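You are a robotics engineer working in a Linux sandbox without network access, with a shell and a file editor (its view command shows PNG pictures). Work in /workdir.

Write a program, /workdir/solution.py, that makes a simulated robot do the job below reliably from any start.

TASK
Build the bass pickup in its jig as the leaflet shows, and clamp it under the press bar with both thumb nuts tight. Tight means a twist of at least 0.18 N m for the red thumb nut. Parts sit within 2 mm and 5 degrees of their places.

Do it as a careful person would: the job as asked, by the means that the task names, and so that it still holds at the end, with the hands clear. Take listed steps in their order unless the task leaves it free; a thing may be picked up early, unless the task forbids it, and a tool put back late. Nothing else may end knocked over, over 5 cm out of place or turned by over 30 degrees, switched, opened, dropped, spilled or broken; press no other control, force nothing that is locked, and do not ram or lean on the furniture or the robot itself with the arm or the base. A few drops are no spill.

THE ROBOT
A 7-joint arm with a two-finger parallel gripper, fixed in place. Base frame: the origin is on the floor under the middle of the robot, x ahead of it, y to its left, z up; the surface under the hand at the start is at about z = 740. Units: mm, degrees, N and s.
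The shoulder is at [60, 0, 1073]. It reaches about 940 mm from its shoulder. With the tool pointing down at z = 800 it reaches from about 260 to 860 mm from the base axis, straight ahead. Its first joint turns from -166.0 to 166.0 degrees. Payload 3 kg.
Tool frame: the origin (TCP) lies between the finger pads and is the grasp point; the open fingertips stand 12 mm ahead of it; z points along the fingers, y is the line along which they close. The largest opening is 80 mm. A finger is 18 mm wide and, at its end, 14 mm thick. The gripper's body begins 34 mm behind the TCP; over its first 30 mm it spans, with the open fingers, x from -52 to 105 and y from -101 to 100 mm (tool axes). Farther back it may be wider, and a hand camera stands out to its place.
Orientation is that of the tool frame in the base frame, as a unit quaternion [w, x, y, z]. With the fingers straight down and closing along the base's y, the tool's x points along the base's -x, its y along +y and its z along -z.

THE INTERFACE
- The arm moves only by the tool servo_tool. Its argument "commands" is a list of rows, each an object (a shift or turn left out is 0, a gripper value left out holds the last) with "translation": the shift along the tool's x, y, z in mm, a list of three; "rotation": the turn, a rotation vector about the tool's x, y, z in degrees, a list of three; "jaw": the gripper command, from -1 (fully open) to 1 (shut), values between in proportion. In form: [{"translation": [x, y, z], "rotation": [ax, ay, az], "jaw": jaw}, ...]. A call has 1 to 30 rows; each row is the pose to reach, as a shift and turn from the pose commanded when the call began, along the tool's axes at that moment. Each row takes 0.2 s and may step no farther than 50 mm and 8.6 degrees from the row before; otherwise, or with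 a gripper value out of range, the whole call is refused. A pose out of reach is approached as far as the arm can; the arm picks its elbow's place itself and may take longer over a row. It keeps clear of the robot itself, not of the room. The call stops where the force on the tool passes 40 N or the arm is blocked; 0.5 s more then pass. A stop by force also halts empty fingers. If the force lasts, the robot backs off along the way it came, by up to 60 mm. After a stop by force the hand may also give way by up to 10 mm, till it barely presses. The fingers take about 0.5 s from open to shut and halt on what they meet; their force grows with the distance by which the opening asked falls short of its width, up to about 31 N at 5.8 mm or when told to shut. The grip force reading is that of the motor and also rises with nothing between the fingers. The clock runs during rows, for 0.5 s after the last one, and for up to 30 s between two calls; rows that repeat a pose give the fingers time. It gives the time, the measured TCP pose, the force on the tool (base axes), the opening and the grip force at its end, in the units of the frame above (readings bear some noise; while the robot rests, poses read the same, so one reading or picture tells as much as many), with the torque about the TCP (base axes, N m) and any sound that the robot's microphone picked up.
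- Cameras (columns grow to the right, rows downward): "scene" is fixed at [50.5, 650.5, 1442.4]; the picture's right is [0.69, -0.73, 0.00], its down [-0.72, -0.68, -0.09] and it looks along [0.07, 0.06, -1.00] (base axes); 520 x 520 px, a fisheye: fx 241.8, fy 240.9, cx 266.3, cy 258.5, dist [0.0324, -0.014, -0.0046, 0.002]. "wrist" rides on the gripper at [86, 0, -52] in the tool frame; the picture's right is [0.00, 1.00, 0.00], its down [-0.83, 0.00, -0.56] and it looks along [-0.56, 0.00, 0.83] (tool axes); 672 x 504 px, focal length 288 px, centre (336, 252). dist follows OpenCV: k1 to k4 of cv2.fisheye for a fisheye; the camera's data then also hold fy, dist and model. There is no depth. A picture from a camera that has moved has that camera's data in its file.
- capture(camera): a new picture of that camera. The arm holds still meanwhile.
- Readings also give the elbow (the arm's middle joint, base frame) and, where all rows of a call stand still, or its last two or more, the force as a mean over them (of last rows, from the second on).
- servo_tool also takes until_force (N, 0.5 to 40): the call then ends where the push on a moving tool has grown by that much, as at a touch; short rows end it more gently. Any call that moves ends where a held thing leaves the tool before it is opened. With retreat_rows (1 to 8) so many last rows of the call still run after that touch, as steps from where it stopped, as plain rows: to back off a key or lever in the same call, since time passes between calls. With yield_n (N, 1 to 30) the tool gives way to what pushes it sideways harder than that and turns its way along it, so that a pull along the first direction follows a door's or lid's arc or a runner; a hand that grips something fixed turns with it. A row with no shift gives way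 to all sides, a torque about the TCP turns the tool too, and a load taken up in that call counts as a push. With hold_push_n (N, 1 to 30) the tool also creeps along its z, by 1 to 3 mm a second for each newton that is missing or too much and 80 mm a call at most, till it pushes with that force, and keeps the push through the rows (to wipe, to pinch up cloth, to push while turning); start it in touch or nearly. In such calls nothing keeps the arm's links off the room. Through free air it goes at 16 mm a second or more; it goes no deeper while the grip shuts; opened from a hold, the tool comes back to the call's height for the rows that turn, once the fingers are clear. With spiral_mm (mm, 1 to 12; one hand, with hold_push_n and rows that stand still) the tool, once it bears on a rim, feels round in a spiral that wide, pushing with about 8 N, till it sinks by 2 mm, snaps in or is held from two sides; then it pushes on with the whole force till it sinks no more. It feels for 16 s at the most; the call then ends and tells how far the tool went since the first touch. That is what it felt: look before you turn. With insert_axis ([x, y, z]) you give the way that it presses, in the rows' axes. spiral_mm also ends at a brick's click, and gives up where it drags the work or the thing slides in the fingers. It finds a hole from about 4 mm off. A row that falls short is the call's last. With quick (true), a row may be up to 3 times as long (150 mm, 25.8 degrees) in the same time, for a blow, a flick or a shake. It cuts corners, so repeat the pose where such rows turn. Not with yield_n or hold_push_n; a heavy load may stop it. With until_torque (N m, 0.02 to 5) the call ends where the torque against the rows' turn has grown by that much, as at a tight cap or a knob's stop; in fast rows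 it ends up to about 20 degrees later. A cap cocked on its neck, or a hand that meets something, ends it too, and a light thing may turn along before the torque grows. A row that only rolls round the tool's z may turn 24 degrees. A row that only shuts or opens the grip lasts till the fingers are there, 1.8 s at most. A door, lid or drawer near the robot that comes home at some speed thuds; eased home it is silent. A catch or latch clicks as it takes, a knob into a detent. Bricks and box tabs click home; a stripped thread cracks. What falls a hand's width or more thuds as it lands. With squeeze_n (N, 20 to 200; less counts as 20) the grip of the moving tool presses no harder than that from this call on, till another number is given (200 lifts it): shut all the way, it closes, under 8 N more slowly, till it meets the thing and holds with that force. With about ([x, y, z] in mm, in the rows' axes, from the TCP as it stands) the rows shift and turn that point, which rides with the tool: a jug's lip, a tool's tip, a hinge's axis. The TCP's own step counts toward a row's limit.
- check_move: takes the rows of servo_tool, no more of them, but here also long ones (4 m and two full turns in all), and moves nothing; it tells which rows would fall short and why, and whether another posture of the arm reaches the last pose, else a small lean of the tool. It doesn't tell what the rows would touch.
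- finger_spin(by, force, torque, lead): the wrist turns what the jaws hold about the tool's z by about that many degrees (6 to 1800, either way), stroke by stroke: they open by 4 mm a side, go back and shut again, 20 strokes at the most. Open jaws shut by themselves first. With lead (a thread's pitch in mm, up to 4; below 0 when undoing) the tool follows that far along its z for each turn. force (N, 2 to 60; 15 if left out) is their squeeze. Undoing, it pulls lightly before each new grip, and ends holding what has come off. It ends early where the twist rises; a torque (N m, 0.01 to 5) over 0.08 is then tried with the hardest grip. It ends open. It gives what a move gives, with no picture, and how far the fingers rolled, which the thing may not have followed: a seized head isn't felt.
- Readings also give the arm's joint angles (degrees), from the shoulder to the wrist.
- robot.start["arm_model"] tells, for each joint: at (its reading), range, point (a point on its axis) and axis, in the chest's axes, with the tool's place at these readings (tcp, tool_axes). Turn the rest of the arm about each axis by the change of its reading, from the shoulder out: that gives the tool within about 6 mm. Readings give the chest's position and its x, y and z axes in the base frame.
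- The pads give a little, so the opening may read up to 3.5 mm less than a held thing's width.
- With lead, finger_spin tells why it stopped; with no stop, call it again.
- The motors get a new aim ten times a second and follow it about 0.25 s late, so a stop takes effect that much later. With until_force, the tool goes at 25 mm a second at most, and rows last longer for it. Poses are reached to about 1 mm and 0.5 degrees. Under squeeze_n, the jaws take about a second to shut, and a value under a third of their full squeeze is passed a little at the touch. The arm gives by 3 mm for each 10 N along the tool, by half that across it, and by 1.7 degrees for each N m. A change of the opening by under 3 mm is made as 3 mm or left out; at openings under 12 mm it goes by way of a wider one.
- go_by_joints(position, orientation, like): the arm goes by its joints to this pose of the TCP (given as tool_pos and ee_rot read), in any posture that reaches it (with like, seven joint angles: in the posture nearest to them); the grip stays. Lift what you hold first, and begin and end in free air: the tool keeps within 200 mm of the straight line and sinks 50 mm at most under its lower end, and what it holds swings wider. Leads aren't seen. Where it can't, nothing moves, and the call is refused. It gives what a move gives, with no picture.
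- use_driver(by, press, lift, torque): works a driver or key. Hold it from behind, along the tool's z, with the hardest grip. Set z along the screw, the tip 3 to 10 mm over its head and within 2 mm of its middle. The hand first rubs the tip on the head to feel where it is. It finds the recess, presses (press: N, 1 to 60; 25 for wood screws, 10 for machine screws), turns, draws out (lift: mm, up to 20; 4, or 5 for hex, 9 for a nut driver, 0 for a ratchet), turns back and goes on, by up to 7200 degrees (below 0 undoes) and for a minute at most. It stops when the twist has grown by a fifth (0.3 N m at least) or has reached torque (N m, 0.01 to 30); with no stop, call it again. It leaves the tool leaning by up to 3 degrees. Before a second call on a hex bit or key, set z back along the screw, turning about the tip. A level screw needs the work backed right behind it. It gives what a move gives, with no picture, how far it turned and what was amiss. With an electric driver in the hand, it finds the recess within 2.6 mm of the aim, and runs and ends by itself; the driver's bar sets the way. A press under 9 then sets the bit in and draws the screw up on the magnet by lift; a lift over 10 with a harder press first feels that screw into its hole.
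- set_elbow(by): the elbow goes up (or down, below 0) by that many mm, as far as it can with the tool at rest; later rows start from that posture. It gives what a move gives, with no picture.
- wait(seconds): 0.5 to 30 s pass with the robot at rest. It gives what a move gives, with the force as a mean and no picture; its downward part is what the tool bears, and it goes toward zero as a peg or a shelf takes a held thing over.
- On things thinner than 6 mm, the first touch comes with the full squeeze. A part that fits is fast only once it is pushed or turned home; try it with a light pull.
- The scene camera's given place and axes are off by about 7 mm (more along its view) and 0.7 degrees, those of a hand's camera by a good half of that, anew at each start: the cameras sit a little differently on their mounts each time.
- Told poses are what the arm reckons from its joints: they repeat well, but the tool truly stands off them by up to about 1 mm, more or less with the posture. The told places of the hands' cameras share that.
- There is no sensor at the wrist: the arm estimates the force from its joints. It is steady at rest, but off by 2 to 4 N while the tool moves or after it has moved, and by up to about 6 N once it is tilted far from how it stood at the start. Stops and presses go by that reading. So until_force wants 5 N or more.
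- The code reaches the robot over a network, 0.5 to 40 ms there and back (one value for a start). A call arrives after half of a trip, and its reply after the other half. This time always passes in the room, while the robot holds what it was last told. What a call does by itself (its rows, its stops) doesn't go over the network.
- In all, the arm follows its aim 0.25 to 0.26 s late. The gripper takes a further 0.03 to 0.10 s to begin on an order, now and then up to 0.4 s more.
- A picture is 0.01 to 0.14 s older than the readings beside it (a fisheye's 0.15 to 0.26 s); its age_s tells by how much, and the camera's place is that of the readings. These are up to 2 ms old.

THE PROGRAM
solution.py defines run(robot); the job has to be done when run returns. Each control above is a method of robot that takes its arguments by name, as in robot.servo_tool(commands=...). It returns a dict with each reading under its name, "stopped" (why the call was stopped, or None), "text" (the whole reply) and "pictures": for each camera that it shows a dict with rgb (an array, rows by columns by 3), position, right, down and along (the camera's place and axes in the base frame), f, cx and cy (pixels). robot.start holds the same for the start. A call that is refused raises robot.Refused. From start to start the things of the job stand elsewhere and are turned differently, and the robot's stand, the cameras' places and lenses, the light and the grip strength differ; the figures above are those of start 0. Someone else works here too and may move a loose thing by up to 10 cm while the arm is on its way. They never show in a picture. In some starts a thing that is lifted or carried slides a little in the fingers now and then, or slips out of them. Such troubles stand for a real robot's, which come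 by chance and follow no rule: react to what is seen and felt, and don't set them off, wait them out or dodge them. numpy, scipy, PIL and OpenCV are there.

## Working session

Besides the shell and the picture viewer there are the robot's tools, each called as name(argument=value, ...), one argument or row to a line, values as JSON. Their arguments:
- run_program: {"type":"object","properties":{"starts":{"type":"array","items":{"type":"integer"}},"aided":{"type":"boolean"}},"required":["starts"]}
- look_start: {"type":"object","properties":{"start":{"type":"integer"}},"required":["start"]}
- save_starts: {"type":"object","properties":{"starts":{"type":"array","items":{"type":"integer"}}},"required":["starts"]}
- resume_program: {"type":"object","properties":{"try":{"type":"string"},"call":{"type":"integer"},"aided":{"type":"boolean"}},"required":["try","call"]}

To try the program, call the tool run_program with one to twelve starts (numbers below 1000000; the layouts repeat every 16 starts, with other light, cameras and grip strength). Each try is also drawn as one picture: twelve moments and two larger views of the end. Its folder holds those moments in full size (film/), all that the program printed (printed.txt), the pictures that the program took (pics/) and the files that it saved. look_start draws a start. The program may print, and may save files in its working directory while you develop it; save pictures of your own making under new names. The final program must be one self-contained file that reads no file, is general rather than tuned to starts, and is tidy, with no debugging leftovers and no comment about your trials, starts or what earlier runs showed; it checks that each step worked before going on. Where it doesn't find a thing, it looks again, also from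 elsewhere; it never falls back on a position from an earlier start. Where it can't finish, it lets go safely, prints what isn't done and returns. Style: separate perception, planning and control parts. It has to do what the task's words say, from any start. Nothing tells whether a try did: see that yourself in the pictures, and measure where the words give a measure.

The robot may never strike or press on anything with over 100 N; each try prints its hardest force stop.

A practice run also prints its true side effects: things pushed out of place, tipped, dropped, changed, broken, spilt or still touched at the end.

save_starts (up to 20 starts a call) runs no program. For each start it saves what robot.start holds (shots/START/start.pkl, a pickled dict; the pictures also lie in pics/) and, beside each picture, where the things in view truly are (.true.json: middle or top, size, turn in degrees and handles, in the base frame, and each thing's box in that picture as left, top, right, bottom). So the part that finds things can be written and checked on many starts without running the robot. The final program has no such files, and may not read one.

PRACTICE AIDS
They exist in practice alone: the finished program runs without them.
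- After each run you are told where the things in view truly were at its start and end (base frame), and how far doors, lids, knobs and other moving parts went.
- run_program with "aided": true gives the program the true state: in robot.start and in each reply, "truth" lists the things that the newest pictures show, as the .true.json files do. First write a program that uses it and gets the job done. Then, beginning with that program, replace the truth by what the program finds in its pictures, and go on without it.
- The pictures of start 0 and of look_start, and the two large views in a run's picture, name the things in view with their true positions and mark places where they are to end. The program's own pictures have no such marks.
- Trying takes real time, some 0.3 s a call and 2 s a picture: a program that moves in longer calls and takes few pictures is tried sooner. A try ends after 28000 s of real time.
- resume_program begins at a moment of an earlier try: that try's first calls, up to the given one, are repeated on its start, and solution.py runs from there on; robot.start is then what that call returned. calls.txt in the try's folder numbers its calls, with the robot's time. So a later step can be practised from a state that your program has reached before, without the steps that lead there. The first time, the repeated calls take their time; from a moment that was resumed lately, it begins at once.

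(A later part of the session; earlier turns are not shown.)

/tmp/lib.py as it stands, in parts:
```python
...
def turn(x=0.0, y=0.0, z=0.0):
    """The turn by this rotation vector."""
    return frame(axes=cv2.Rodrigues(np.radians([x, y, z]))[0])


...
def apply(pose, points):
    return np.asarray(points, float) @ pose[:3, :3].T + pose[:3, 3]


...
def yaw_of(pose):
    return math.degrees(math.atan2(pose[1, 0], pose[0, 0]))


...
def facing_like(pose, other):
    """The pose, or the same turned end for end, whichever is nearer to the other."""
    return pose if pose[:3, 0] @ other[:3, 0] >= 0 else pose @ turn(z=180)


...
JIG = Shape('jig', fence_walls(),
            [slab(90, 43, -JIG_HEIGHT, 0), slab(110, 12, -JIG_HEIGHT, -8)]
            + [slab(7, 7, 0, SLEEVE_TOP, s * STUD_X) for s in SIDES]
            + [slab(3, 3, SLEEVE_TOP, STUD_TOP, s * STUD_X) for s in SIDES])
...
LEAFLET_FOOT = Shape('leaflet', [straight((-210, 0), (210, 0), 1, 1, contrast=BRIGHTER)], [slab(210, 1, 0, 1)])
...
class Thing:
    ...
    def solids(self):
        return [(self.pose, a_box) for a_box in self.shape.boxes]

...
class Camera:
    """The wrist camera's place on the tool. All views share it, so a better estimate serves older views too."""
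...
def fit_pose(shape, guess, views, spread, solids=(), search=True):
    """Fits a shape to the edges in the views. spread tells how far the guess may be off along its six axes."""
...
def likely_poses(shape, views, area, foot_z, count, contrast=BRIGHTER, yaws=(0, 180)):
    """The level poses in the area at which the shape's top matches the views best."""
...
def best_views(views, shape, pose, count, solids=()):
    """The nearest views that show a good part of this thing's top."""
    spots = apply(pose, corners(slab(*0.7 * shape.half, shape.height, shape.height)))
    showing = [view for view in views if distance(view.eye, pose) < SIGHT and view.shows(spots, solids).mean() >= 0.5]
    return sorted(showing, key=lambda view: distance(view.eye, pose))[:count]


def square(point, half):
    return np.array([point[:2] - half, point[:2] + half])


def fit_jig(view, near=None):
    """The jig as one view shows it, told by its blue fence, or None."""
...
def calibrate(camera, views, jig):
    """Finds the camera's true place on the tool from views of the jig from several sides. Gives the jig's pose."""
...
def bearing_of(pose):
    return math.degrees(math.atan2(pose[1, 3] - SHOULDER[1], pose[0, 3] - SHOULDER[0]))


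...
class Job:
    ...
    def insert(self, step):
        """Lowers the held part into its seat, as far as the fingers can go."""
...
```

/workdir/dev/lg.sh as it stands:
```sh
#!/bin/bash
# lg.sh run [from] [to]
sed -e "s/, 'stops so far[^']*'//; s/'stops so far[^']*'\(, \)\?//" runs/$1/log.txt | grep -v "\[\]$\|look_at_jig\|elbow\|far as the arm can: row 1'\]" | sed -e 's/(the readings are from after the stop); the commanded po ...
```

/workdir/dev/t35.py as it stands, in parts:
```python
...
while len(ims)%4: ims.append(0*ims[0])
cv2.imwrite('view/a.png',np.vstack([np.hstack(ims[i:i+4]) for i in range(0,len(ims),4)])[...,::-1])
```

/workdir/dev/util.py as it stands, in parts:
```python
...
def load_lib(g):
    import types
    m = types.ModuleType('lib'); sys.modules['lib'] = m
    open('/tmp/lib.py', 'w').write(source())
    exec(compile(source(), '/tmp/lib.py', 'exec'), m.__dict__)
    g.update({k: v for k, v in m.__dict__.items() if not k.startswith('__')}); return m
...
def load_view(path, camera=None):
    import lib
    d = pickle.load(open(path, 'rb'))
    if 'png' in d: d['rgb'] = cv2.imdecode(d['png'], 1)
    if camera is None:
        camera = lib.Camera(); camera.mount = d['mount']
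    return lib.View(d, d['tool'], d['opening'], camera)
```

```bash
cd /workdir; export OMP_NUM_THREADS=1; cat > /tmp/q.py <<'E'
import sys; sys.path.insert(0,'dev')
from util import *; m=load_lib(globals())
np.set_printoptions(precision=1,suppress=True,linewidth=200)
cam=Camera(); vs=[load_view(f,cam) for f in sorted(glob.glob('runs/024_start122/v_*.pkl'))]
jig=fit_jig(vs[0]); print(jig.pose[:3,3],jig.quality); jig=jig.pose
views=vs[1:18]
far=best_views(views,JIG,jig,8)
for v in far:
    f=fit_jig(v,jig); s,p=likely_poses(JIG,[v],square(jig[:3,3],30),756.4,1,contrast=(-0.7,0,0.7))[0]
    g=fit_pose(JIG, p, [v], (2, 2, 6, 0.5, 0.5, 2), Thing(JIG, p).solids()[2:])
    print(vs.index(v),round(s,2),round(g.quality,2),round(g.share,2),f is not None)
rough=calibrate(cam,far,jig); print(rough)
if rough is not None:
    facing = facing_like(rough, turn(z=bearing_of(rough) - 90)); yaws = yaw_of(facing) + np.array([-25, 25])
    print([(s,p[:3,3]) for s,p in likely_poses(LEAFLET_FOOT, views, square(apply(facing, (0, 170, 0)), 190), 744, 3, yaws=yaws)])
cv2.imwrite('view/a.png',np.hstack([vs[0].image,far[0].image])[...,::-1].astype(np.uint8))
E
python3 /tmp/q.py; W=200 dev/lg.sh 024_start123 | sed -n '/no longer/,$p' | grep -v "^lined\|^aside\|^lower\|^recover\|^fit(" | head -24 | cut -c1-190;  W=200 dev/lg.sh 024_start123 | grep -B3 "no longer" | head -4; grep "^ *update" runs/024_start123/log.txt | head -1
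```

```text
[641.9 102.2 763.9] 0.9961354833070235
8 0.28 1.0 0.52 False
9 0.27 0.88 0.48 False
14 0.25 0.98 0.62 False
15 0.2 0.99 0.91 False
3 0.39 0.99 1.0 True
4 0.23 0.99 0.96 False
2 0.23 0.99 1.0 False
None
!! Setback('the magnet is no longer where it was')
look_around([506.9 245.4 785.1]) #329 -> [2]
seen_in_place(magnet) #337
fit look_at_seat v117 magnet q0.00 s0.00 [0. 0. 0. 0. 0. 0.]
STRAY magnet [113, 114, 115, 116] None 2s
STRAY magnet [113, 114, 115, 116] None 3s
search_bench(magnet) #339
* t521 [ 361.6  299.5 1007. ] F [ 0.5 -0.4  0.8] o 79.8 ["out of reach, approached as far as the arm can: row 6 (row 6: the arm would meet the robot's body; short by 10.0 mm and 1.0 degrees)
!! Setback('a move fell short (out of reach)')
* t523 [ 361.8  299.8 1027.8] F [ 0.9  1.4 -0.5] o 79.8 ["out of reach, approached as far as the arm can: row 3 (row 3: the arm would meet the robot's body; short by 7.0 mm and 0.0 degrees)"
look_around([ 361.6  299.5 1007. ]) #343 -> [2]
seen_in_place(magnet) #351
fit look_at_seat v122 magnet q0.00 s0.00 [0. 0. 0. 0. 0. 0.]
STRAY magnet [118, 119, 120, 121] None 1s
STRAY magnet [118, 119, 120, 121] None 0s
search_bench(magnet) #353
* t547 [ 359.3  302.  1005.4] F [0.4 0.1 0.1] o 79.8 ["out of reach, approached as far as the arm can: row 6 (row 6: the arm would meet the robot's body; short by 7.0 mm and 1.0 degrees)"]
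!! Setback('a move fell short (out of reach)')
* t549 [ 359.   301.5 1019.5] F [ 1.9 -1.7 -1.6] o 79.8 ["out of reach, approached as far as the arm can: row 2 (row 2: the arm would meet the robot's body; short by 4.0 mm and 0.0 degrees)"
look_around([ 359.3  302.  1005.4]) #357 -> [2]
seen_in_place(magnet) #365
fit look_at_seat v127 magnet q0.00 s0.00 [0. 0. 0. 0. 0. 0.]
STRAY magnet [123, 124, 125, 126] None 1s
STRAY magnet [123, 124, 125, 126] None 0s
lower(11.0) #321
* t480 [720.6 339.7 758.8] F [ 2.4 -0.4  3.1] o 48.6 ["stopped in row 11: touch"] -> 3.0
take(magnet_@[500.9 241.2 754.8]/y45/t0, G[-10.7   0.   17.2] y0 t41 o24) #324
!! Setback('the magnet is no longer where it was')
  update [1, 17] new: ['magnet holder@[610.2 -25.5 740.5]/y90/t0', 'cover@[525.6 229.2 740. ]/y124/t0', 'press bar@[702.3   5.1 740.6]/y88/t0', 'baseplate@[764.4 478.7 740. ]/y120/t0', 'plate rest@[586.  399.9 739.4]/y90/t0', 'thumb nut@[442.7 174.2 739.7]/y0/t0', 'thumb nut@[426.6 -24.5 739.7]/y0/t0', 'coil@[733.9 245.6 740.1]/y144/t0', 'coil@[616.4 503.7 740. ]/y87/t0', 'magnet@[697.4 108.7 739.9]/y0/t0', 'magnet@[ 680.5 -186.   740. ]/y0/t0', 'magnet@[733.7 123.8 739.9]/y0/t0', 'magnet@[748.2  -0.  740.2]/y0/t0', 'magnet@[542.2 -16.9 739.8]/y0/t0', 'magnet@[ 466.5 -102.6  739.8]/y0/t0', 'magnet@[ 615.9 -126.3  739.9]/y0/t0'] gone: []
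```

View /workdir/view/a.png

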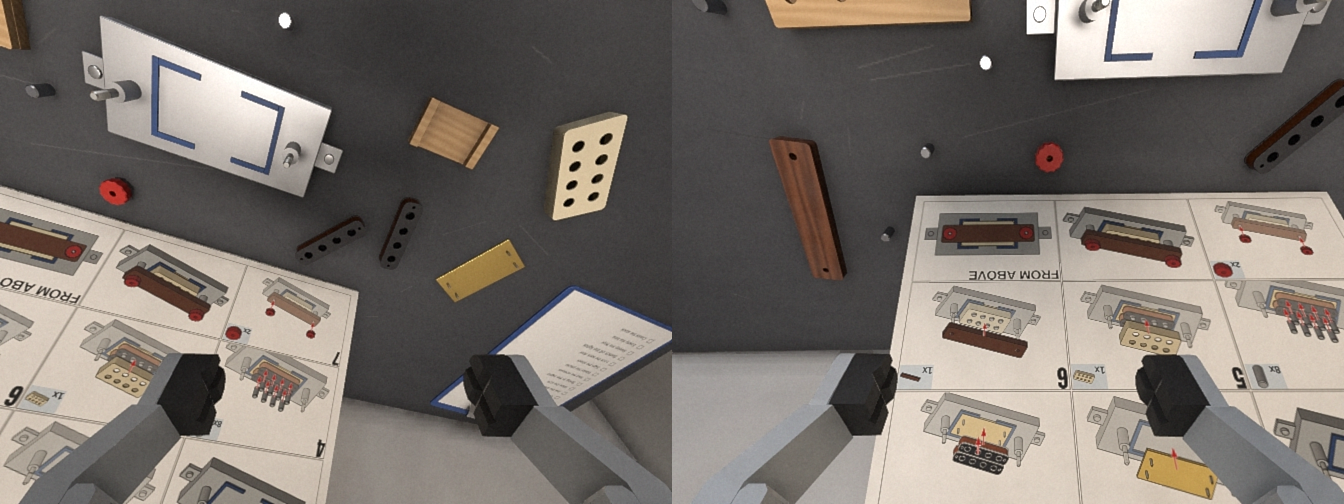

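```bash
cd /workdir; ls; wc -l src/*.py; cat src/20_find.py
```

```text
dev
pics
runs
shots
solution.py
src
start0
view
  320 src/00_head.py
  205 src/10_fit.py
  155 src/20_find.py
  177 src/25_things.py
   83 src/30_reach.py
  343 src/40_plan.py
  115 src/50_arm.py
  433 src/60_job.py
 1831 total


MAP_PITCH = 2                     # mm between the cells of an edge map
CLEAR_ROWS = 325                  # the fingers hide nothing above this row of a picture
SIGHT = 480.0                     # farther from the camera, small things are too coarse to tell


def edge_map(views, area, z, contrast):
    """The edges at height z within area (two corners), from all views together.

    Each cell holds the direction of the change toward contrast, and the doubled direction of any change. Edges at
    other heights fall on different cells in different views, and so fade.
    """
    low, high = np.floor(area[0]), np.floor(area[1])
    size = (high - low).astype(int) // MAP_PITCH * MAP_PITCH
    total = np.zeros((size[1], size[0], 5), np.float32)
    for view in views:
        first = np.clip(view.eye[:2, 3] - SIGHT - low, 0, size).astype(int)
        last = np.clip(view.eye[:2, 3] + SIGHT - low, 0, size).astype(int)
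        if np.any(last - first < 8):
            continue
        x, y = np.meshgrid(*(np.arange(a, b, dtype=np.float32) for a, b in zip(first, last)))
        to_eye = (inverse(view.eye) @ shift(*low, z)).astype(np.float32)
        right, down, depth = (row[0] * x + row[1] * y + row[3] for row in to_eye[:3])
        away = np.sqrt(right ** 2 + down ** 2 + depth ** 2)
        u, v = (a / np.maximum(depth, 1) * view.focal + float(c) for a, c in zip((right, down), view.centre))
        weight = (u > 3) & (u < view.image.shape[1] - 4) & (v > 3) & (v < CLEAR_ROWS) & (away < SIGHT)
        weight = weight * np.minimum(250 / away, 1.3) ** 4
        top = np.log(cv2.GaussianBlur(view.sample(np.dstack([u, v])), (0, 0), 0.8) + 25)
        gx, gy = cv2.Sobel(top, -1, 1, 0, scale=1 / 8), cv2.Sobel(top, -1, 0, 1, scale=1 / 8)
        sx, sy = gx @ np.float32(contrast), gy @ np.float32(contrast)
        xx, yy, xy = (gx * gx) @ np.ones(3, np.float32), (gy * gy) @ np.ones(3, np.float32), (gx * gy) @ np.ones(3, np.float32)
        signed, doubled = weight / np.sqrt(sx * sx + sy * sy + 0.06 ** 2), weight / (xx + yy + 0.05 ** 2)
        total[first[1]:last[1], first[0]:last[0]] += np.dstack([sx * signed, sy * signed, (xx - yy) * doubled, 2 * xy * doubled, weight])
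    return cv2.resize(total[..., :4] / (total[..., 4:] + 0.03), tuple(size // MAP_PITCH), interpolation=cv2.INTER_AREA), low


def top_pattern(walls, yaw, half):
    """What the upper borders of the walls look like in an edge map."""
    pattern = np.zeros((2 * half + 1, 2 * half + 1, 4), np.float32)
    axes = turn(z=yaw)[:2, :2]
    for wall in walls:
        spots, (nx, ny) = wall.xy @ axes.T / MAP_PITCH + half, axes @ wall.outward.T
        zero = np.zeros_like(nx)
        values = np.c_[-nx, -ny, zero, zero] if any(wall.contrast) else np.c_[zero, zero, nx * nx - ny * ny, 2 * nx * ny]
        for corner in itertools.product((0, 1), repeat=2):
            cells = np.floor(spots).astype(int) + corner
            np.add.at(pattern, (cells[:, 1], cells[:, 0]), values * np.prod(1 - np.abs(spots - cells), axis=1)[:, None])
    return pattern / sum(len(wall.xy) for wall in walls)


def likely_poses(shape, views, area, foot_z, count, contrast=BRIGHTER, yaws=(0, 180)):
    """The level poses in the area at which the shape's top matches the views best."""
    walls = [wall for wall in shape.walls if len(wall.xy) and not wall.capped]
    radius = max(np.linalg.norm(wall.xy, axis=1).max() for wall in walls)
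    half = int(radius / MAP_PITCH) + 2
    top_z = foot_z + np.average([wall.z1 for wall in walls], weights=[len(wall.xy) for wall in walls])
    edges, low = edge_map(views, area + np.array([[-1], [1]]) * half * MAP_PITCH, top_z, contrast)
    best, best_yaw = -1.0, 0.0
    for yaw in np.arange(*yaws, 360 if shape.round else math.degrees(4 / radius)):
        score = cv2.matchTemplate(edges, top_pattern(walls, yaw, half), cv2.TM_CCORR)
        best, best_yaw = np.maximum(best, score), np.where(score > best, yaw, best_yaw)
    rows, columns = np.nonzero((best == ndimage.maximum_filter(best, 7)) & (best > 0.08))
    order = np.argsort(-best[rows, columns])[:count]
    return [(float(best[r, c]), level(*(low + (np.array([c, r]) + half + 0.25) * MAP_PITCH), foot_z, best_yaw[r, c]))
            for r, c in zip(rows[order], columns[order])]


def best_views(views, shape, pose, count, solids=()):
    """The nearest views that show a good part of this thing's top."""
    spots = apply(pose, corners(slab(*0.7 * shape.half, shape.height, shape.height)))
    showing = [view for view in views if distance(view.eye, pose) < SIGHT and view.shows(spots, solids).mean() >= 0.5]
    return sorted(showing, key=lambda view: distance(view.eye, pose))[:count]


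def square(point, half):
    return np.array([point[:2] - half, point[:2] + half])


def fit_jig(view, near=None):
    """The jig as one view shows it, told by its blue fence, or None."""
    area = square(view.on_plane((view.centre[0], CLEAR_ROWS / 2), TABLE_Z), 280) if near is None else square(near[:3, 3], 30)
    for score, pose in likely_poses(JIG, [view], area, TABLE_Z + JIG_HEIGHT, 1, contrast=(-0.7, 0, 0.7)):
        fit = fit_pose(JIG, pose, [view], (2, 2, 6, 0.5, 0.5, 2), Thing(JIG, pose).solids()[2:])
        if score > 0.25 and fit.quality > 0.75 and fit.share > 0.6:
            return fit
    return None


def calibrate(camera, views, jig):
    """Finds the camera's true place on the tool from views of the jig from several sides. Gives the jig's pose."""
    fits = [fit_jig(view, jig) for view in views]
    jig = level(*jig[:2, 3], TABLE_Z + JIG_HEIGHT, yaw_of(jig))
    for _ in range(2):
        fits = [fit for fit in fits if fit and fit.quality > 0.75]
        if len(fits) < 4:
            return None
        start, mount = jig, camera.mount

        def misfit(steps):
            camera.mount = nudged(mount, steps[6:])
            pose = nudged(start, steps[:6])
            seen = []
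            for fit in fits:
                edges, offset, weight = fit.matches[0]
                found = edges.pixels + offset[:, None] * edges.across
                moved = edges.at(facing_like(pose, fit.pose))
                seen.append(0.15 * np.sqrt(weight) * ((moved - found) * edges.across).sum(1))
            expected = np.r_[pose[2, :2] / 0.001, (pose[2, 3] - TABLE_Z - JIG_HEIGHT) / 0.8,
                             step_between(CAMERA_MOUNT, camera.mount) / MOUNT_SPREAD]
            return np.concatenate(seen + [expected])

        steps = np.zeros(12)
        for _ in range(4):
            now = misfit(steps)
            slope = np.stack([(misfit(steps + 0.01 * axis) - now) / 0.01 for axis in np.eye(12)], 1)
            steps -= np.linalg.lstsq(slope, now, rcond=None)[0]
        misfit(steps)
        jig = nudged(start, steps[:6])
        fits = [fit_pose(JIG, jig, [view], (1, 1, 1, 0.3, 0.3, 0.4), Thing(JIG, jig).solids()[2:]) for view in views]
    return level(*jig[:3, 3], yaw_of(jig))


def find_leaflet(views, jig, table_z):
    """The leaflet that leans back behind the jig, told by its long white lower edge, or None."""
    facing = facing_like(jig, turn(z=bearing_of(jig) - 90))
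    yaws = yaw_of(facing) + np.array([-25, 25])
    for score, foot in likely_poses(LEAFLET_FOOT, views, square(apply(facing, (0, 170, 0)), 190), table_z + 4, 1, yaws=yaws):
        if score > 0.2:
            pose, near = foot @ LEAFLET_SLOPE, best_views(views, LEAFLET_FOOT, foot, 6)
            pose = fit_pose(LEAFLET, pose, near, (1, 2, 2, 0.5, 0.3, 0.6)).pose
            along = np.arange(-420.0, 421.0, 4.0)
            margin = apply(pose, [(x, 6, 0) for x in along])
            white = sum(view.shows(margin) * np.sign(view.sample(view.project(margin)).min(1) - 135) for view in views)
            middle = along[np.argmax(ndimage.uniform_filter1d(np.tanh(white / 2), 105, mode='constant'))]
            return Thing(LEAFLET, fit_pose(LEAFLET, pose @ shift(middle), near, (4, 1, 1, 0.5, 0.3, 0.4)).pose)
    return None


def colours(shape, pose, view, solids=()):
    """Colours on a thing's top and on the table round it, or None where too little of them shows."""
    (half_x, half_y), rim = shape.half, shape.walls[0]
    grid = np.array(list(itertools.product(np.linspace(-0.8, 0.8, 15), np.linspace(-0.7, 0.7, 7)))) * [half_x, half_y]
    if shape.round:
        grid = grid[np.linalg.norm(grid, axis=1) < 0.75 * half_x]
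    for wall in shape.walls[1:]:
        if wall.z0 == wall.z1 and any(wall.contrast):
            grid = grid[np.ptp(wall.xy[:, 0]) / 2 + 1.5 < np.linalg.norm(grid - wall.xy.mean(0), axis=1)]
    top = apply(pose, np.c_[grid, np.full(len(grid), rim.z1)])
    ring = np.array([heading(angle) for angle in range(0, 360, 8)])
    ring = apply(pose, ring / np.abs(ring).max(1, keepdims=True) * [half_x + 9, half_y + 9, 0])
    top, ring = top[view.shows(top, solids)], ring[view.shows(ring, list(solids) + Thing(shape, pose).solids(), 1.5)]
    if len(top) < 0.4 * len(grid) or len(ring) < 10:
        return None
    return view.sample(view.project(top)), view.sample(view.project(ring))
```

```bash
cd /workdir; cat src/60_job.py
```

```text
# ======================================================================================================================
# The job
# ======================================================================================================================

@dataclass
class Step:
    shape: Shape
    base: int                     # the step whose part this one is set on, or None for the jig
    seat: np.ndarray              # in the frame of that part
    entry: float                  # how high over its seat the part comes clear of all that is below it


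STEPS = ([Step(PLATE, None, shift(), 2.3)]
         + [Step(COIL, 0, shift(0, side * ROW_Y, PLATE.height), entry) for side, entry in ((1, 9.1), (-1, COIL.height))]
         + [Step(MAGNET, coil, shift(x), COIL.height) for coil in (1, 2) for x in BORE_X]
         + [Step(COVER, 0, shift(z=PLATE.height), MAGNET.height),
            Step(BAR, None, shift(z=SLEEVE_TOP), STUD_TOP - SLEEVE_TOP)]
         + [Step(NUT, None, shift(side * STUD_X, 0, SLEEVE_TOP + BAR.height), 11.1) for side in SIDES])

# Tool poses in polar form from which the bench is seen; bearings count from the jig's.
SURVEY = ([(bearing, 370, 1010, 0, 0, 0) for bearing in (54, 27, 0, -27, -54)]
          + [(bearing, 695, 980, 0, 0, 0) for bearing in (-62, -37, -12, 12, 37, 62)]
          + [(bearing, 740, 1000, 0, -12, 175) for bearing in (60, 36, 12, -12, -36, -60)])
# Yaw from the jig's bearing, lean and distance of the close views of the jig.
CLOSE_VIEWS = [(180, 5, 160), (180, -20, 170), (90, -25, 190), (90, 20, 170), (0, -10, 170), (0, 15, 160), (-70, -25, 190)]
# Where a part is offered to its seat, in turn, until it goes in.
PROBES = [(0, 0), (0, 0), (0.9, 0), (-0.9, 0), (0, 0.8), (0, -0.8), (1.7, 0), (-1.7, 0)]
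TIGHT = 0.18                      # N m
TWIST_NOISE = 0.2                 # N m that the highest of a few readings may be too high
NUT_LOBE = 30.0                   # degrees from one lobe of a nut to the next
NUT_ON_THREAD = 6.0               # how high over the bar a nut is when its thread meets the stud's


class Job:
    def __init__(self, robot):
        self.arm = Arm(robot)
        self.bench = self.outline = None
        self.held = None          # the part in the fingers, with its pose in the tool frame
        self.drift = np.eye(4)    # how far the arm's reckoning is off while the hand is over the jig
        self.mishaps = []         # views of the place of the last setback, with their area
        self.to_do = [f'fit a {step.shape.name}' for step in STEPS] + ['tighten a thumb nut'] * 2

    # ---- Moving about ----

    def planner(self, without=None):
        return Planner(self.bench.things(without), self.bench.table_z)

    def go(self, goal, opening=None):
        """Takes the hand, and what it holds, to the goal by a clear way."""
        start, hand = self.arm.pose, swept_hand(max(opening or 0, self.arm.opening))
        if self.held:
            poses = self.planner().low_route(start, goal, hand + self.held.solids())
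        else:
            poses = self.planner().route(start, goal, hand)
        if poses is None:
            raise Setback('there is no clear way for the hand')
        self.arm.move(poses, opening)

    def look_from_above(self, polar):
        """A view from high over the bench, where nothing is in the way."""
        self.arm.move(sweep(to_polar(self.arm.pose), np.array(polar, float)), 80)
        self.arm.raise_elbow()
        return self.arm.look()

    def look_from(self, poses):
        """Views from those of the poses that the hand can get to."""
        views, planner = [], self.planner()
        for pose in poses:
            if planner.leeway(pose, 80) >= ROOMY and planner.route(self.arm.pose, pose, swept_hand(80)) is not None:
                self.go(pose, 80)
                views.append(self.arm.look())
        return views

    # ---- Finding things ----

    def find_jig(self):
        for radius, bearing in itertools.product((620, 450), (20, 45, 70, 95, -5, -30, -55, -80)):
            fit = fit_jig(self.look_from_above((bearing, radius, 980, 0, 0, 0)))
            if fit:
                return fit.pose
        raise Stuck('the jig is not to be found')

    def survey(self, bearing):
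        return [self.look_from_above(np.add(polar, (bearing, 0, 0, 0, 0, 0))) for polar in SURVEY]

    def take_stock(self):
        """Finds the jig, calibrates the camera on it, and finds the leaflet and all loose things."""
        jig, views = self.find_jig(), []
        for aside in (0, 10, -8):
            views += self.survey(bearing_of(jig) + aside)
            far = best_views(views, JIG, jig, 8)
            rough = calibrate(self.arm.camera, far, jig)
            leaflet = rough is not None and find_leaflet(views, rough, rough[2, 3] - JIG_HEIGHT)
            if leaflet:
                break
        else:
            raise Stuck('the jig and its leaflet are not clearly seen')
        self.bench = Bench(rough, leaflet)
        close = self.look_from([looking_at(rough[:3, 3], bearing_of(rough) + yaw, lean, away) for yaw, lean, away in CLOSE_VIEWS])
        jig = calibrate(self.arm.camera, far + close, rough)
        self.bench = Bench(rough if jig is None else jig, leaflet)
        self.bench.update(views, BENCH_AREA)
        self.outline = self.bench.outline()

    def look_around(self, place):
        """Brings what is known of the things round this place up to date. Gives the views and the area that they cover."""
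        poses = []
        for spin in (-70, 0, 90, 175):
            spots = [from_polar([bearing_of(place), min(radius_of(place), 760) - inward, self.bench.table_z + 190, 0, 0, spin])
                     for inward in (0, 50, 100)]
            poses += [pose for pose in spots if self.planner().leeway(pose, 80) >= ROOMY][:1]
        views, area = self.look_from(poses), square(place[:3, 3], 150)
        self.bench.update(views, area)
        return views, area

    def search_bench(self, shape):
        """Looks for a part all over the bench, and on top of the jig and the holders."""
        bench = self.bench
        for aside in (-10, 8):
            self.go(from_polar([bearing_of(self.arm.pose), 500, 1000, 0, 0, 0]), 80)
            bench.update(self.survey(bearing_of(bench.jig.pose) + aside), BENCH_AREA)
            for support in [bench.jig] + bench.lying_about(HOLDER) + bench.lying_about(REST):
                if not bench.lying_about(shape):
                    bench.add_strays(*self.look_around(support.pose))
            if bench.lying_about(shape):
                return
        raise Stuck(f'no {shape.name} is to be found')

    def sight(self, thing):
        """Checks in a new picture that the thing is where it was, and sharpens its pose and those of its neighbours."""
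        views = [self.arm.look()]
        if not self.bench.refit(thing, views):
            self.bench.loose.remove(thing)
            raise Setback(f'the {thing.shape.name} is no longer where it was')
        for other in self.bench.loose:
            if other is not thing and distance(other.pose, thing.pose) < 60 + other.shape.half[0] + thing.shape.half[0]:
                self.bench.refit(other, views, 1.0)

    # ---- Taking and moving parts ----

    def over(self, tool, opening, thing):
        """The tool pose raised until the fingers are just clear of the thing and of any other loose one."""
        top = max(apply(pose, corners(a_box))[:, 2].max() for pose, a_box in thing.solids())
        return shift(z=max(top + 6, self.bench.table_z + SAFE_HEIGHT) - lowest_point(hand_solids(tool, opening))) @ tool

    def take(self, thing, grasp):
        """Grips and lifts a loose thing. Tells whether it did, as a close look may show that the grasp won't do."""
        arm, shape = self.arm, thing.shape
        self.go(self.over(thing.pose @ grasp.tool, grasp.opening, thing), grasp.opening)
        self.sight(thing)
        tool = thing.pose @ grasp.tool
        if self.planner(thing).leeway(tool, grasp.opening) < LEAST_GAP - 0.7:
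            return False
        arm.settle(self.over(tool, grasp.opening, thing), 0.7)
        feel_bench = lowest_point(hand_solids(tool, grasp.opening)) < self.bench.table_z + 1
        if arm.lower(arm.pose[2, 3] - tool[2, 3], 2.0) > 2.5:
            raise Setback(f'the fingers met something beside the {shape.name}')
        self.sight(thing)
        tool = thing.pose @ grasp.tool
        if feel_bench:
            arm.settle(shift(z=0.7) @ tool, 1.0)
            arm.lower(4.0, 0.5)
            arm.rise(0.7)
        else:
            arm.settle(tool, 0.8)
        arm.set_opening(0)
        if not arm.holds(shape) or arm.opening > (grasp.opening - 5 if thing.fallen else 2 * shape.half[1] + 1.5):
            raise Setback(f'the fingers missed the {shape.name}')
        self.bench.loose.remove(thing)
        self.held = as_gripped(thing, arm.pose)
        arm.rise(CARRY_HEIGHT)
        if not held_crosswise(self.held):
            self.measure_hold(arm.look(), 3.0 if tilt_of(inverse(POINT_DOWN) @ grasp.tool) > 3 else 1.0)
        return True

    def measure_hold(self, view, sway=1.0):
        hold = fit_hold(self.held, view, sway)
        if hold is None:
            raise Setback(f'the {self.held.shape.name} is not seen in the fingers')
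        self.held.pose = hold

    def let_go(self):
        self.arm.set_opening(self.arm.opening + 8)
        self.held = None

    def set_down(self, avoiding=()):
        """Sets the held part down at a free place, away from the things to avoid."""
        arm, held = self.arm, self.held
        spot = self.planner().free_place(held, arm.pose, arm.opening + 10, self.outline, avoiding)
        if spot is None:
            raise Stuck(f'there is no free place for the {held.shape.name}')
        released, resting = release_poses(held)
        self.go(shift(z=8) @ spot @ released @ inverse(held.pose))
        arm.lower(11.0)
        self.let_go()
        placed = Thing(held.shape, level(*spot[:2, 3], self.bench.table_z, yaw_of(spot)) @ resting)
        self.bench.loose.append(placed)
        arm.rise(SAFE_HEIGHT)
        if placed.fallen:
            self.look_around(spot)

    def drag(self, thing, poses):
        """Slides a flat thing over the bench under the shut fingertips."""
        arm, planned = self.arm, thing.pose
        self.go(self.over(poses[0], 0, thing), 50)
        self.sight(thing)
        if distance(thing.pose, planned) > 4:
            return
        arm.set_opening(0)
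        arm.lower(arm.pose[2, 3] - poses[0][2, 3] - 4, 2.0)
        if not -5 < arm.lower(8.0) - 4 < 4:
            raise Setback(f'the fingertips did not land on the {thing.shape.name}')
        way = [shift(z=arm.pose[2, 3] - poses[0][2, 3]) @ pose for pose in poses]
        arm.slide([pose for a, b in itertools.pairwise(way) for pose in line(a, b, 5)])
        thing.pose = level(*(thing.pose + arm.pose - poses[0])[:2, 3], self.bench.table_z, yaw_of(thing.pose))
        arm.rise(SAFE_HEIGHT)
        self.look_around(thing.pose)

    def fetch(self, shape):
        """Gets a part of this shape into the fingers, held as fitting it needs."""
        for _ in range(10):
            if not self.bench.lying_about(shape):
                self.search_bench(shape)
            self.arm.raise_elbow()
            move = next_move(self.bench, shape)
            if move is None:
                self.look_around(self.bench.lying_about(shape)[0].pose)
                raise Setback(f'the {shape.name} is out of reach')
            if move.grasp is None:
                self.drag(move.thing, move.poses)
            elif self.take(move.thing, move.grasp):
                if self.held.shape is shape and fit_for_fitting(self.held):
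                    return
                self.set_down(avoiding=[] if self.held.shape.name == shape.name else self.bench.lying_about(shape))
        raise Setback(f'there is no good hold of the {shape.name}')

    # ---- Fitting parts ----

    def seat_of(self, step):
        return (self.bench.jig if step.base is None else self.bench.built[step.base]).pose @ step.seat

    def look_at_jig(self):
        """A picture over the jig. Where it shows the fence, it also tells how far the arm's reckoning is off here."""
        view, jig = self.arm.look(), self.bench.jig
        held = [Thing(self.held.shape, view.tool @ self.held.pose)] if self.held else []
        solids = jig.solids()[2:] + solids_of(self.bench.built + held)
        fit = fit_pose(JIG, self.drift @ jig.pose, [view], (0.7, 0.7, 0.5, 0, 0, 0.2), solids, search=False)
        if fit.quality > 0.7 and fit.share > 0.15:
            self.drift = fit.pose @ inverse(jig.pose)
        return view

    def line_up(self, pose):
        """Brings the held part to this pose over the jig, by sight."""
        self.measure_hold(self.look_at_jig())
        self.arm.settle(self.drift @ pose @ inverse(self.held.pose), 0.45)

    def height_over(self, seat):
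        return (inverse(self.drift @ seat) @ self.arm.pose @ self.held.pose)[2, 3]

    def insert(self, step):
        """Lowers the held part into its seat, as far as the fingers can go."""
        arm, seat = self.arm, self.seat_of(step)
        hover = seat @ shift(z=step.entry + 2.5)
        self.go(shift(z=6) @ self.drift @ hover @ inverse(self.held.pose))
        arm.move_to(self.drift @ hover @ inverse(self.held.pose))
        for attempt, aside in enumerate(PROBES):
            self.line_up(hover @ shift(*aside))
            end = NUT_ON_THREAD if step.shape is NUT else self.planner().lowest_hold(self.held, seat)
            if end > step.entry - 2:
                raise Setback(f'the {step.shape.name} has slid too far in the fingers')
            arm.lower(self.height_over(seat) - end + (2.0 if end < 1 or step.shape is NUT else 0))
            if self.height_over(seat) > end + 1.2:
                arm.lower(self.height_over(seat) - end + 0.5)
            if self.height_over(seat) > end + 1.2 and attempt in (1, 4) and step.shape is not MAGNET:
                arm.feel_for_hole()
            if self.height_over(seat) < end + 1.2:
                return
            arm.move_to(self.drift @ hover @ inverse(self.held.pose), pace=5.0)
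        raise Setback(f'the {step.shape.name} did not go in')

    def look_at_seat(self, step, proud):
        """Fits the step's part to a picture of its seat, over which it may stand proud by about that much."""
        seat, shape = self.seat_of(step), step.shape
        self.go(shift(z=max(shape.height, 14) + FINGERTIP + 22) @ seat @ POINT_DOWN, 80)
        self.bench.built.append(Thing(shape, seat))
        view = self.look_at_jig()
        self.bench.built.pop()
        spread = (0.4, 0.4, proud, 0, 0, 0) if shape.round else (0.5, 0.5, proud, 1, 1, 1)
        solids = solids_of(self.bench.things())
        fit = fit_pose(shape, self.drift @ seat, [view], spread, solids)
        if abs(step_between(self.drift @ seat, fit.pose)[2]) < 1.5 and shape is not NUT and fit.quality > 0.4:
            flat = fit_pose(shape, self.drift @ seat, [view], (0.3, 0.3, 0, 0, 0, 0 if shape.round else 0.3), solids, search=False)
            fit = flat if flat.quality > fit.quality - 0.1 else fit
        return Fit(inverse(self.drift) @ fit.pose, fit.quality)

    def seen_in_place(self, step):
        """The pose of the step's part if a picture shows it in its seat, else None."""
        fit = self.look_at_seat(step, 2.0)
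        off = step_between(self.seat_of(step), fit.pose)
        clear = fit.quality > (0.42 if step.shape.round else 0.6)
        return fit.pose if clear and np.linalg.norm(off[:3]) < 1.8 and np.linalg.norm(off[3:]) < 3 else None

    def straddle(self, nut, spin):
        """Puts the open fingers round a nut that sits on its stud."""
        grasp = grip(NUT, GRIP_HEIGHT[NUT])
        tool = from_polar(np.r_[to_polar(self.drift @ nut @ grasp.tool)[:3], 0, 0, spin])
        self.go(shift(z=NUT.height) @ tool, grasp.opening)
        if self.arm.lower(NUT.height, 2.0) > 2.5:
            raise Setback('the fingers met something beside the thumb nut')

    def screw_on(self, step):
        """Runs the held nut down until it bears on the bar."""
        seat, self.held = self.seat_of(step), None
        for _ in range(4):
            for _ in range(3):
                if self.arm.spin(TIGHT + 0.07):
                    break
            fit = self.look_at_seat(step, 4.0)
            height = step_between(seat, fit.pose)[2]
            if fit.quality < 0.4 or height < 1:
                return
            self.straddle(seat @ shift(z=height), 90)

    def tighten(self, nut):
        """Turns a nut with the hardest grip, a lobe at a time, until it is surely tight. Gives the twist reached.

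        Once the pads slip, the twist peaks at each lobe. Single readings are coarse, so lobes are averaged.
        """
        arm, idle, twists = self.arm, [], []
        for _ in range(5):
            self.straddle(nut.pose, 185)
            idle += arm.twists(NUT_LOBE) + arm.twists(NUT_LOBE)
            arm.set_opening(0)
            lobes, surely = [], 0.0
            while surely < TIGHT and to_polar(arm.pose)[5] > -70:
                lobes.append(arm.twists(NUT_LOBE))
                twist = np.mean(lobes, axis=0).max() - np.mean(idle)
                surely = twist - TWIST_NOISE / math.sqrt(len(lobes))
            twists.append(twist)
            arm.set_opening(arm.opening + 14)
            if surely >= TIGHT:
                return twist
        return max(twists)

    def clamp(self, slack):
        """Tightens the nuts in the list, and strikes those that are tight off it."""
        for nut in list(slack):
            twist = self.tighten(nut)
            if twist >= TIGHT:
                print(f'A thumb nut is tight at about {twist:.2f} N m.')
                slack.remove(nut)
                self.to_do.pop(0)
        if slack:
            raise Setback('a thumb nut reads too little twist')
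        self.go(shift(z=130) @ self.bench.jig.pose @ POINT_DOWN, 80)

    def fit(self, step):
        """Fits one part and sees that it is in its place."""
        pose = self.seen_in_place(step) if self.bench.missing(step.shape) else None
        if pose is None:
            while self.mishaps:
                self.bench.add_strays(*self.mishaps.pop())
            self.fetch(step.shape)
            self.insert(step)
            if step.shape is NUT:
                self.screw_on(step)
            else:
                self.let_go()
            pose = self.seen_in_place(step)
        if pose is None:
            raise Setback(f'the {step.shape.name} is not seen in its place')
        self.bench.built.append(Thing(step.shape, pose))

    # ---- The whole job ----

    def free_hand(self):
        """Lifts the hand clear after a setback, and sets down what it still holds."""
        arm = self.arm
        if self.held and not arm.holds(self.held.shape):
            self.held = None
        if not self.held:
            arm.set_opening(min(80, arm.opening + 8) if arm.opening > 5 else 14)
        arm.follow(line(arm.pose, shift(z=SAFE_HEIGHT) @ arm.pose, 10))
        if self.held:
            self.set_down()

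    def recover(self):
        place = self.arm.pose
        self.free_hand()
        if self.outline is not None:
            self.mishaps = [self.look_around(place)]

    def persist(self, action, *arguments, attempts=8):
        """Does something, and tries it again after each setback."""
        for attempt in range(1, attempts + 1):
            try:
                if attempt > 1:
                    self.recover()
                return action(*arguments)
            except Setback as setback:
                if attempt == attempts:
                    raise Stuck(setback) from None
                print(f'Trying again: {setback}.')

    def carry_out(self):
        self.persist(self.take_stock, attempts=3)
        for step in STEPS:
            self.persist(self.fit, step)
            self.to_do.pop(0)
        self.persist(self.clamp, self.bench.built[-2:], attempts=3)

    def withdraw(self):
        """Leaves the hand empty and clear of the work. What it can't carry away, it lets go right under it."""
        try:
            self.free_hand()
        except (Setback, Stuck):
            if self.held:
                self.arm.lower(self.arm.pose[2, 3] - self.bench.table_z, 2.0)
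                self.let_go()
        self.arm.follow(line(self.arm.pose, shift(z=70) @ self.arm.pose, 15))


def run(robot):
    job = Job(robot)
    try:
        job.carry_out()
        print('The pickup is built and clamped.')
    except Stuck as stuck:
        left = ', '.join(f'{task} ({count})' for task, count in collections.Counter(job.to_do).items())
        print(f'Stopped: {stuck}. Not done: {left}.')
    job.withdraw()
```

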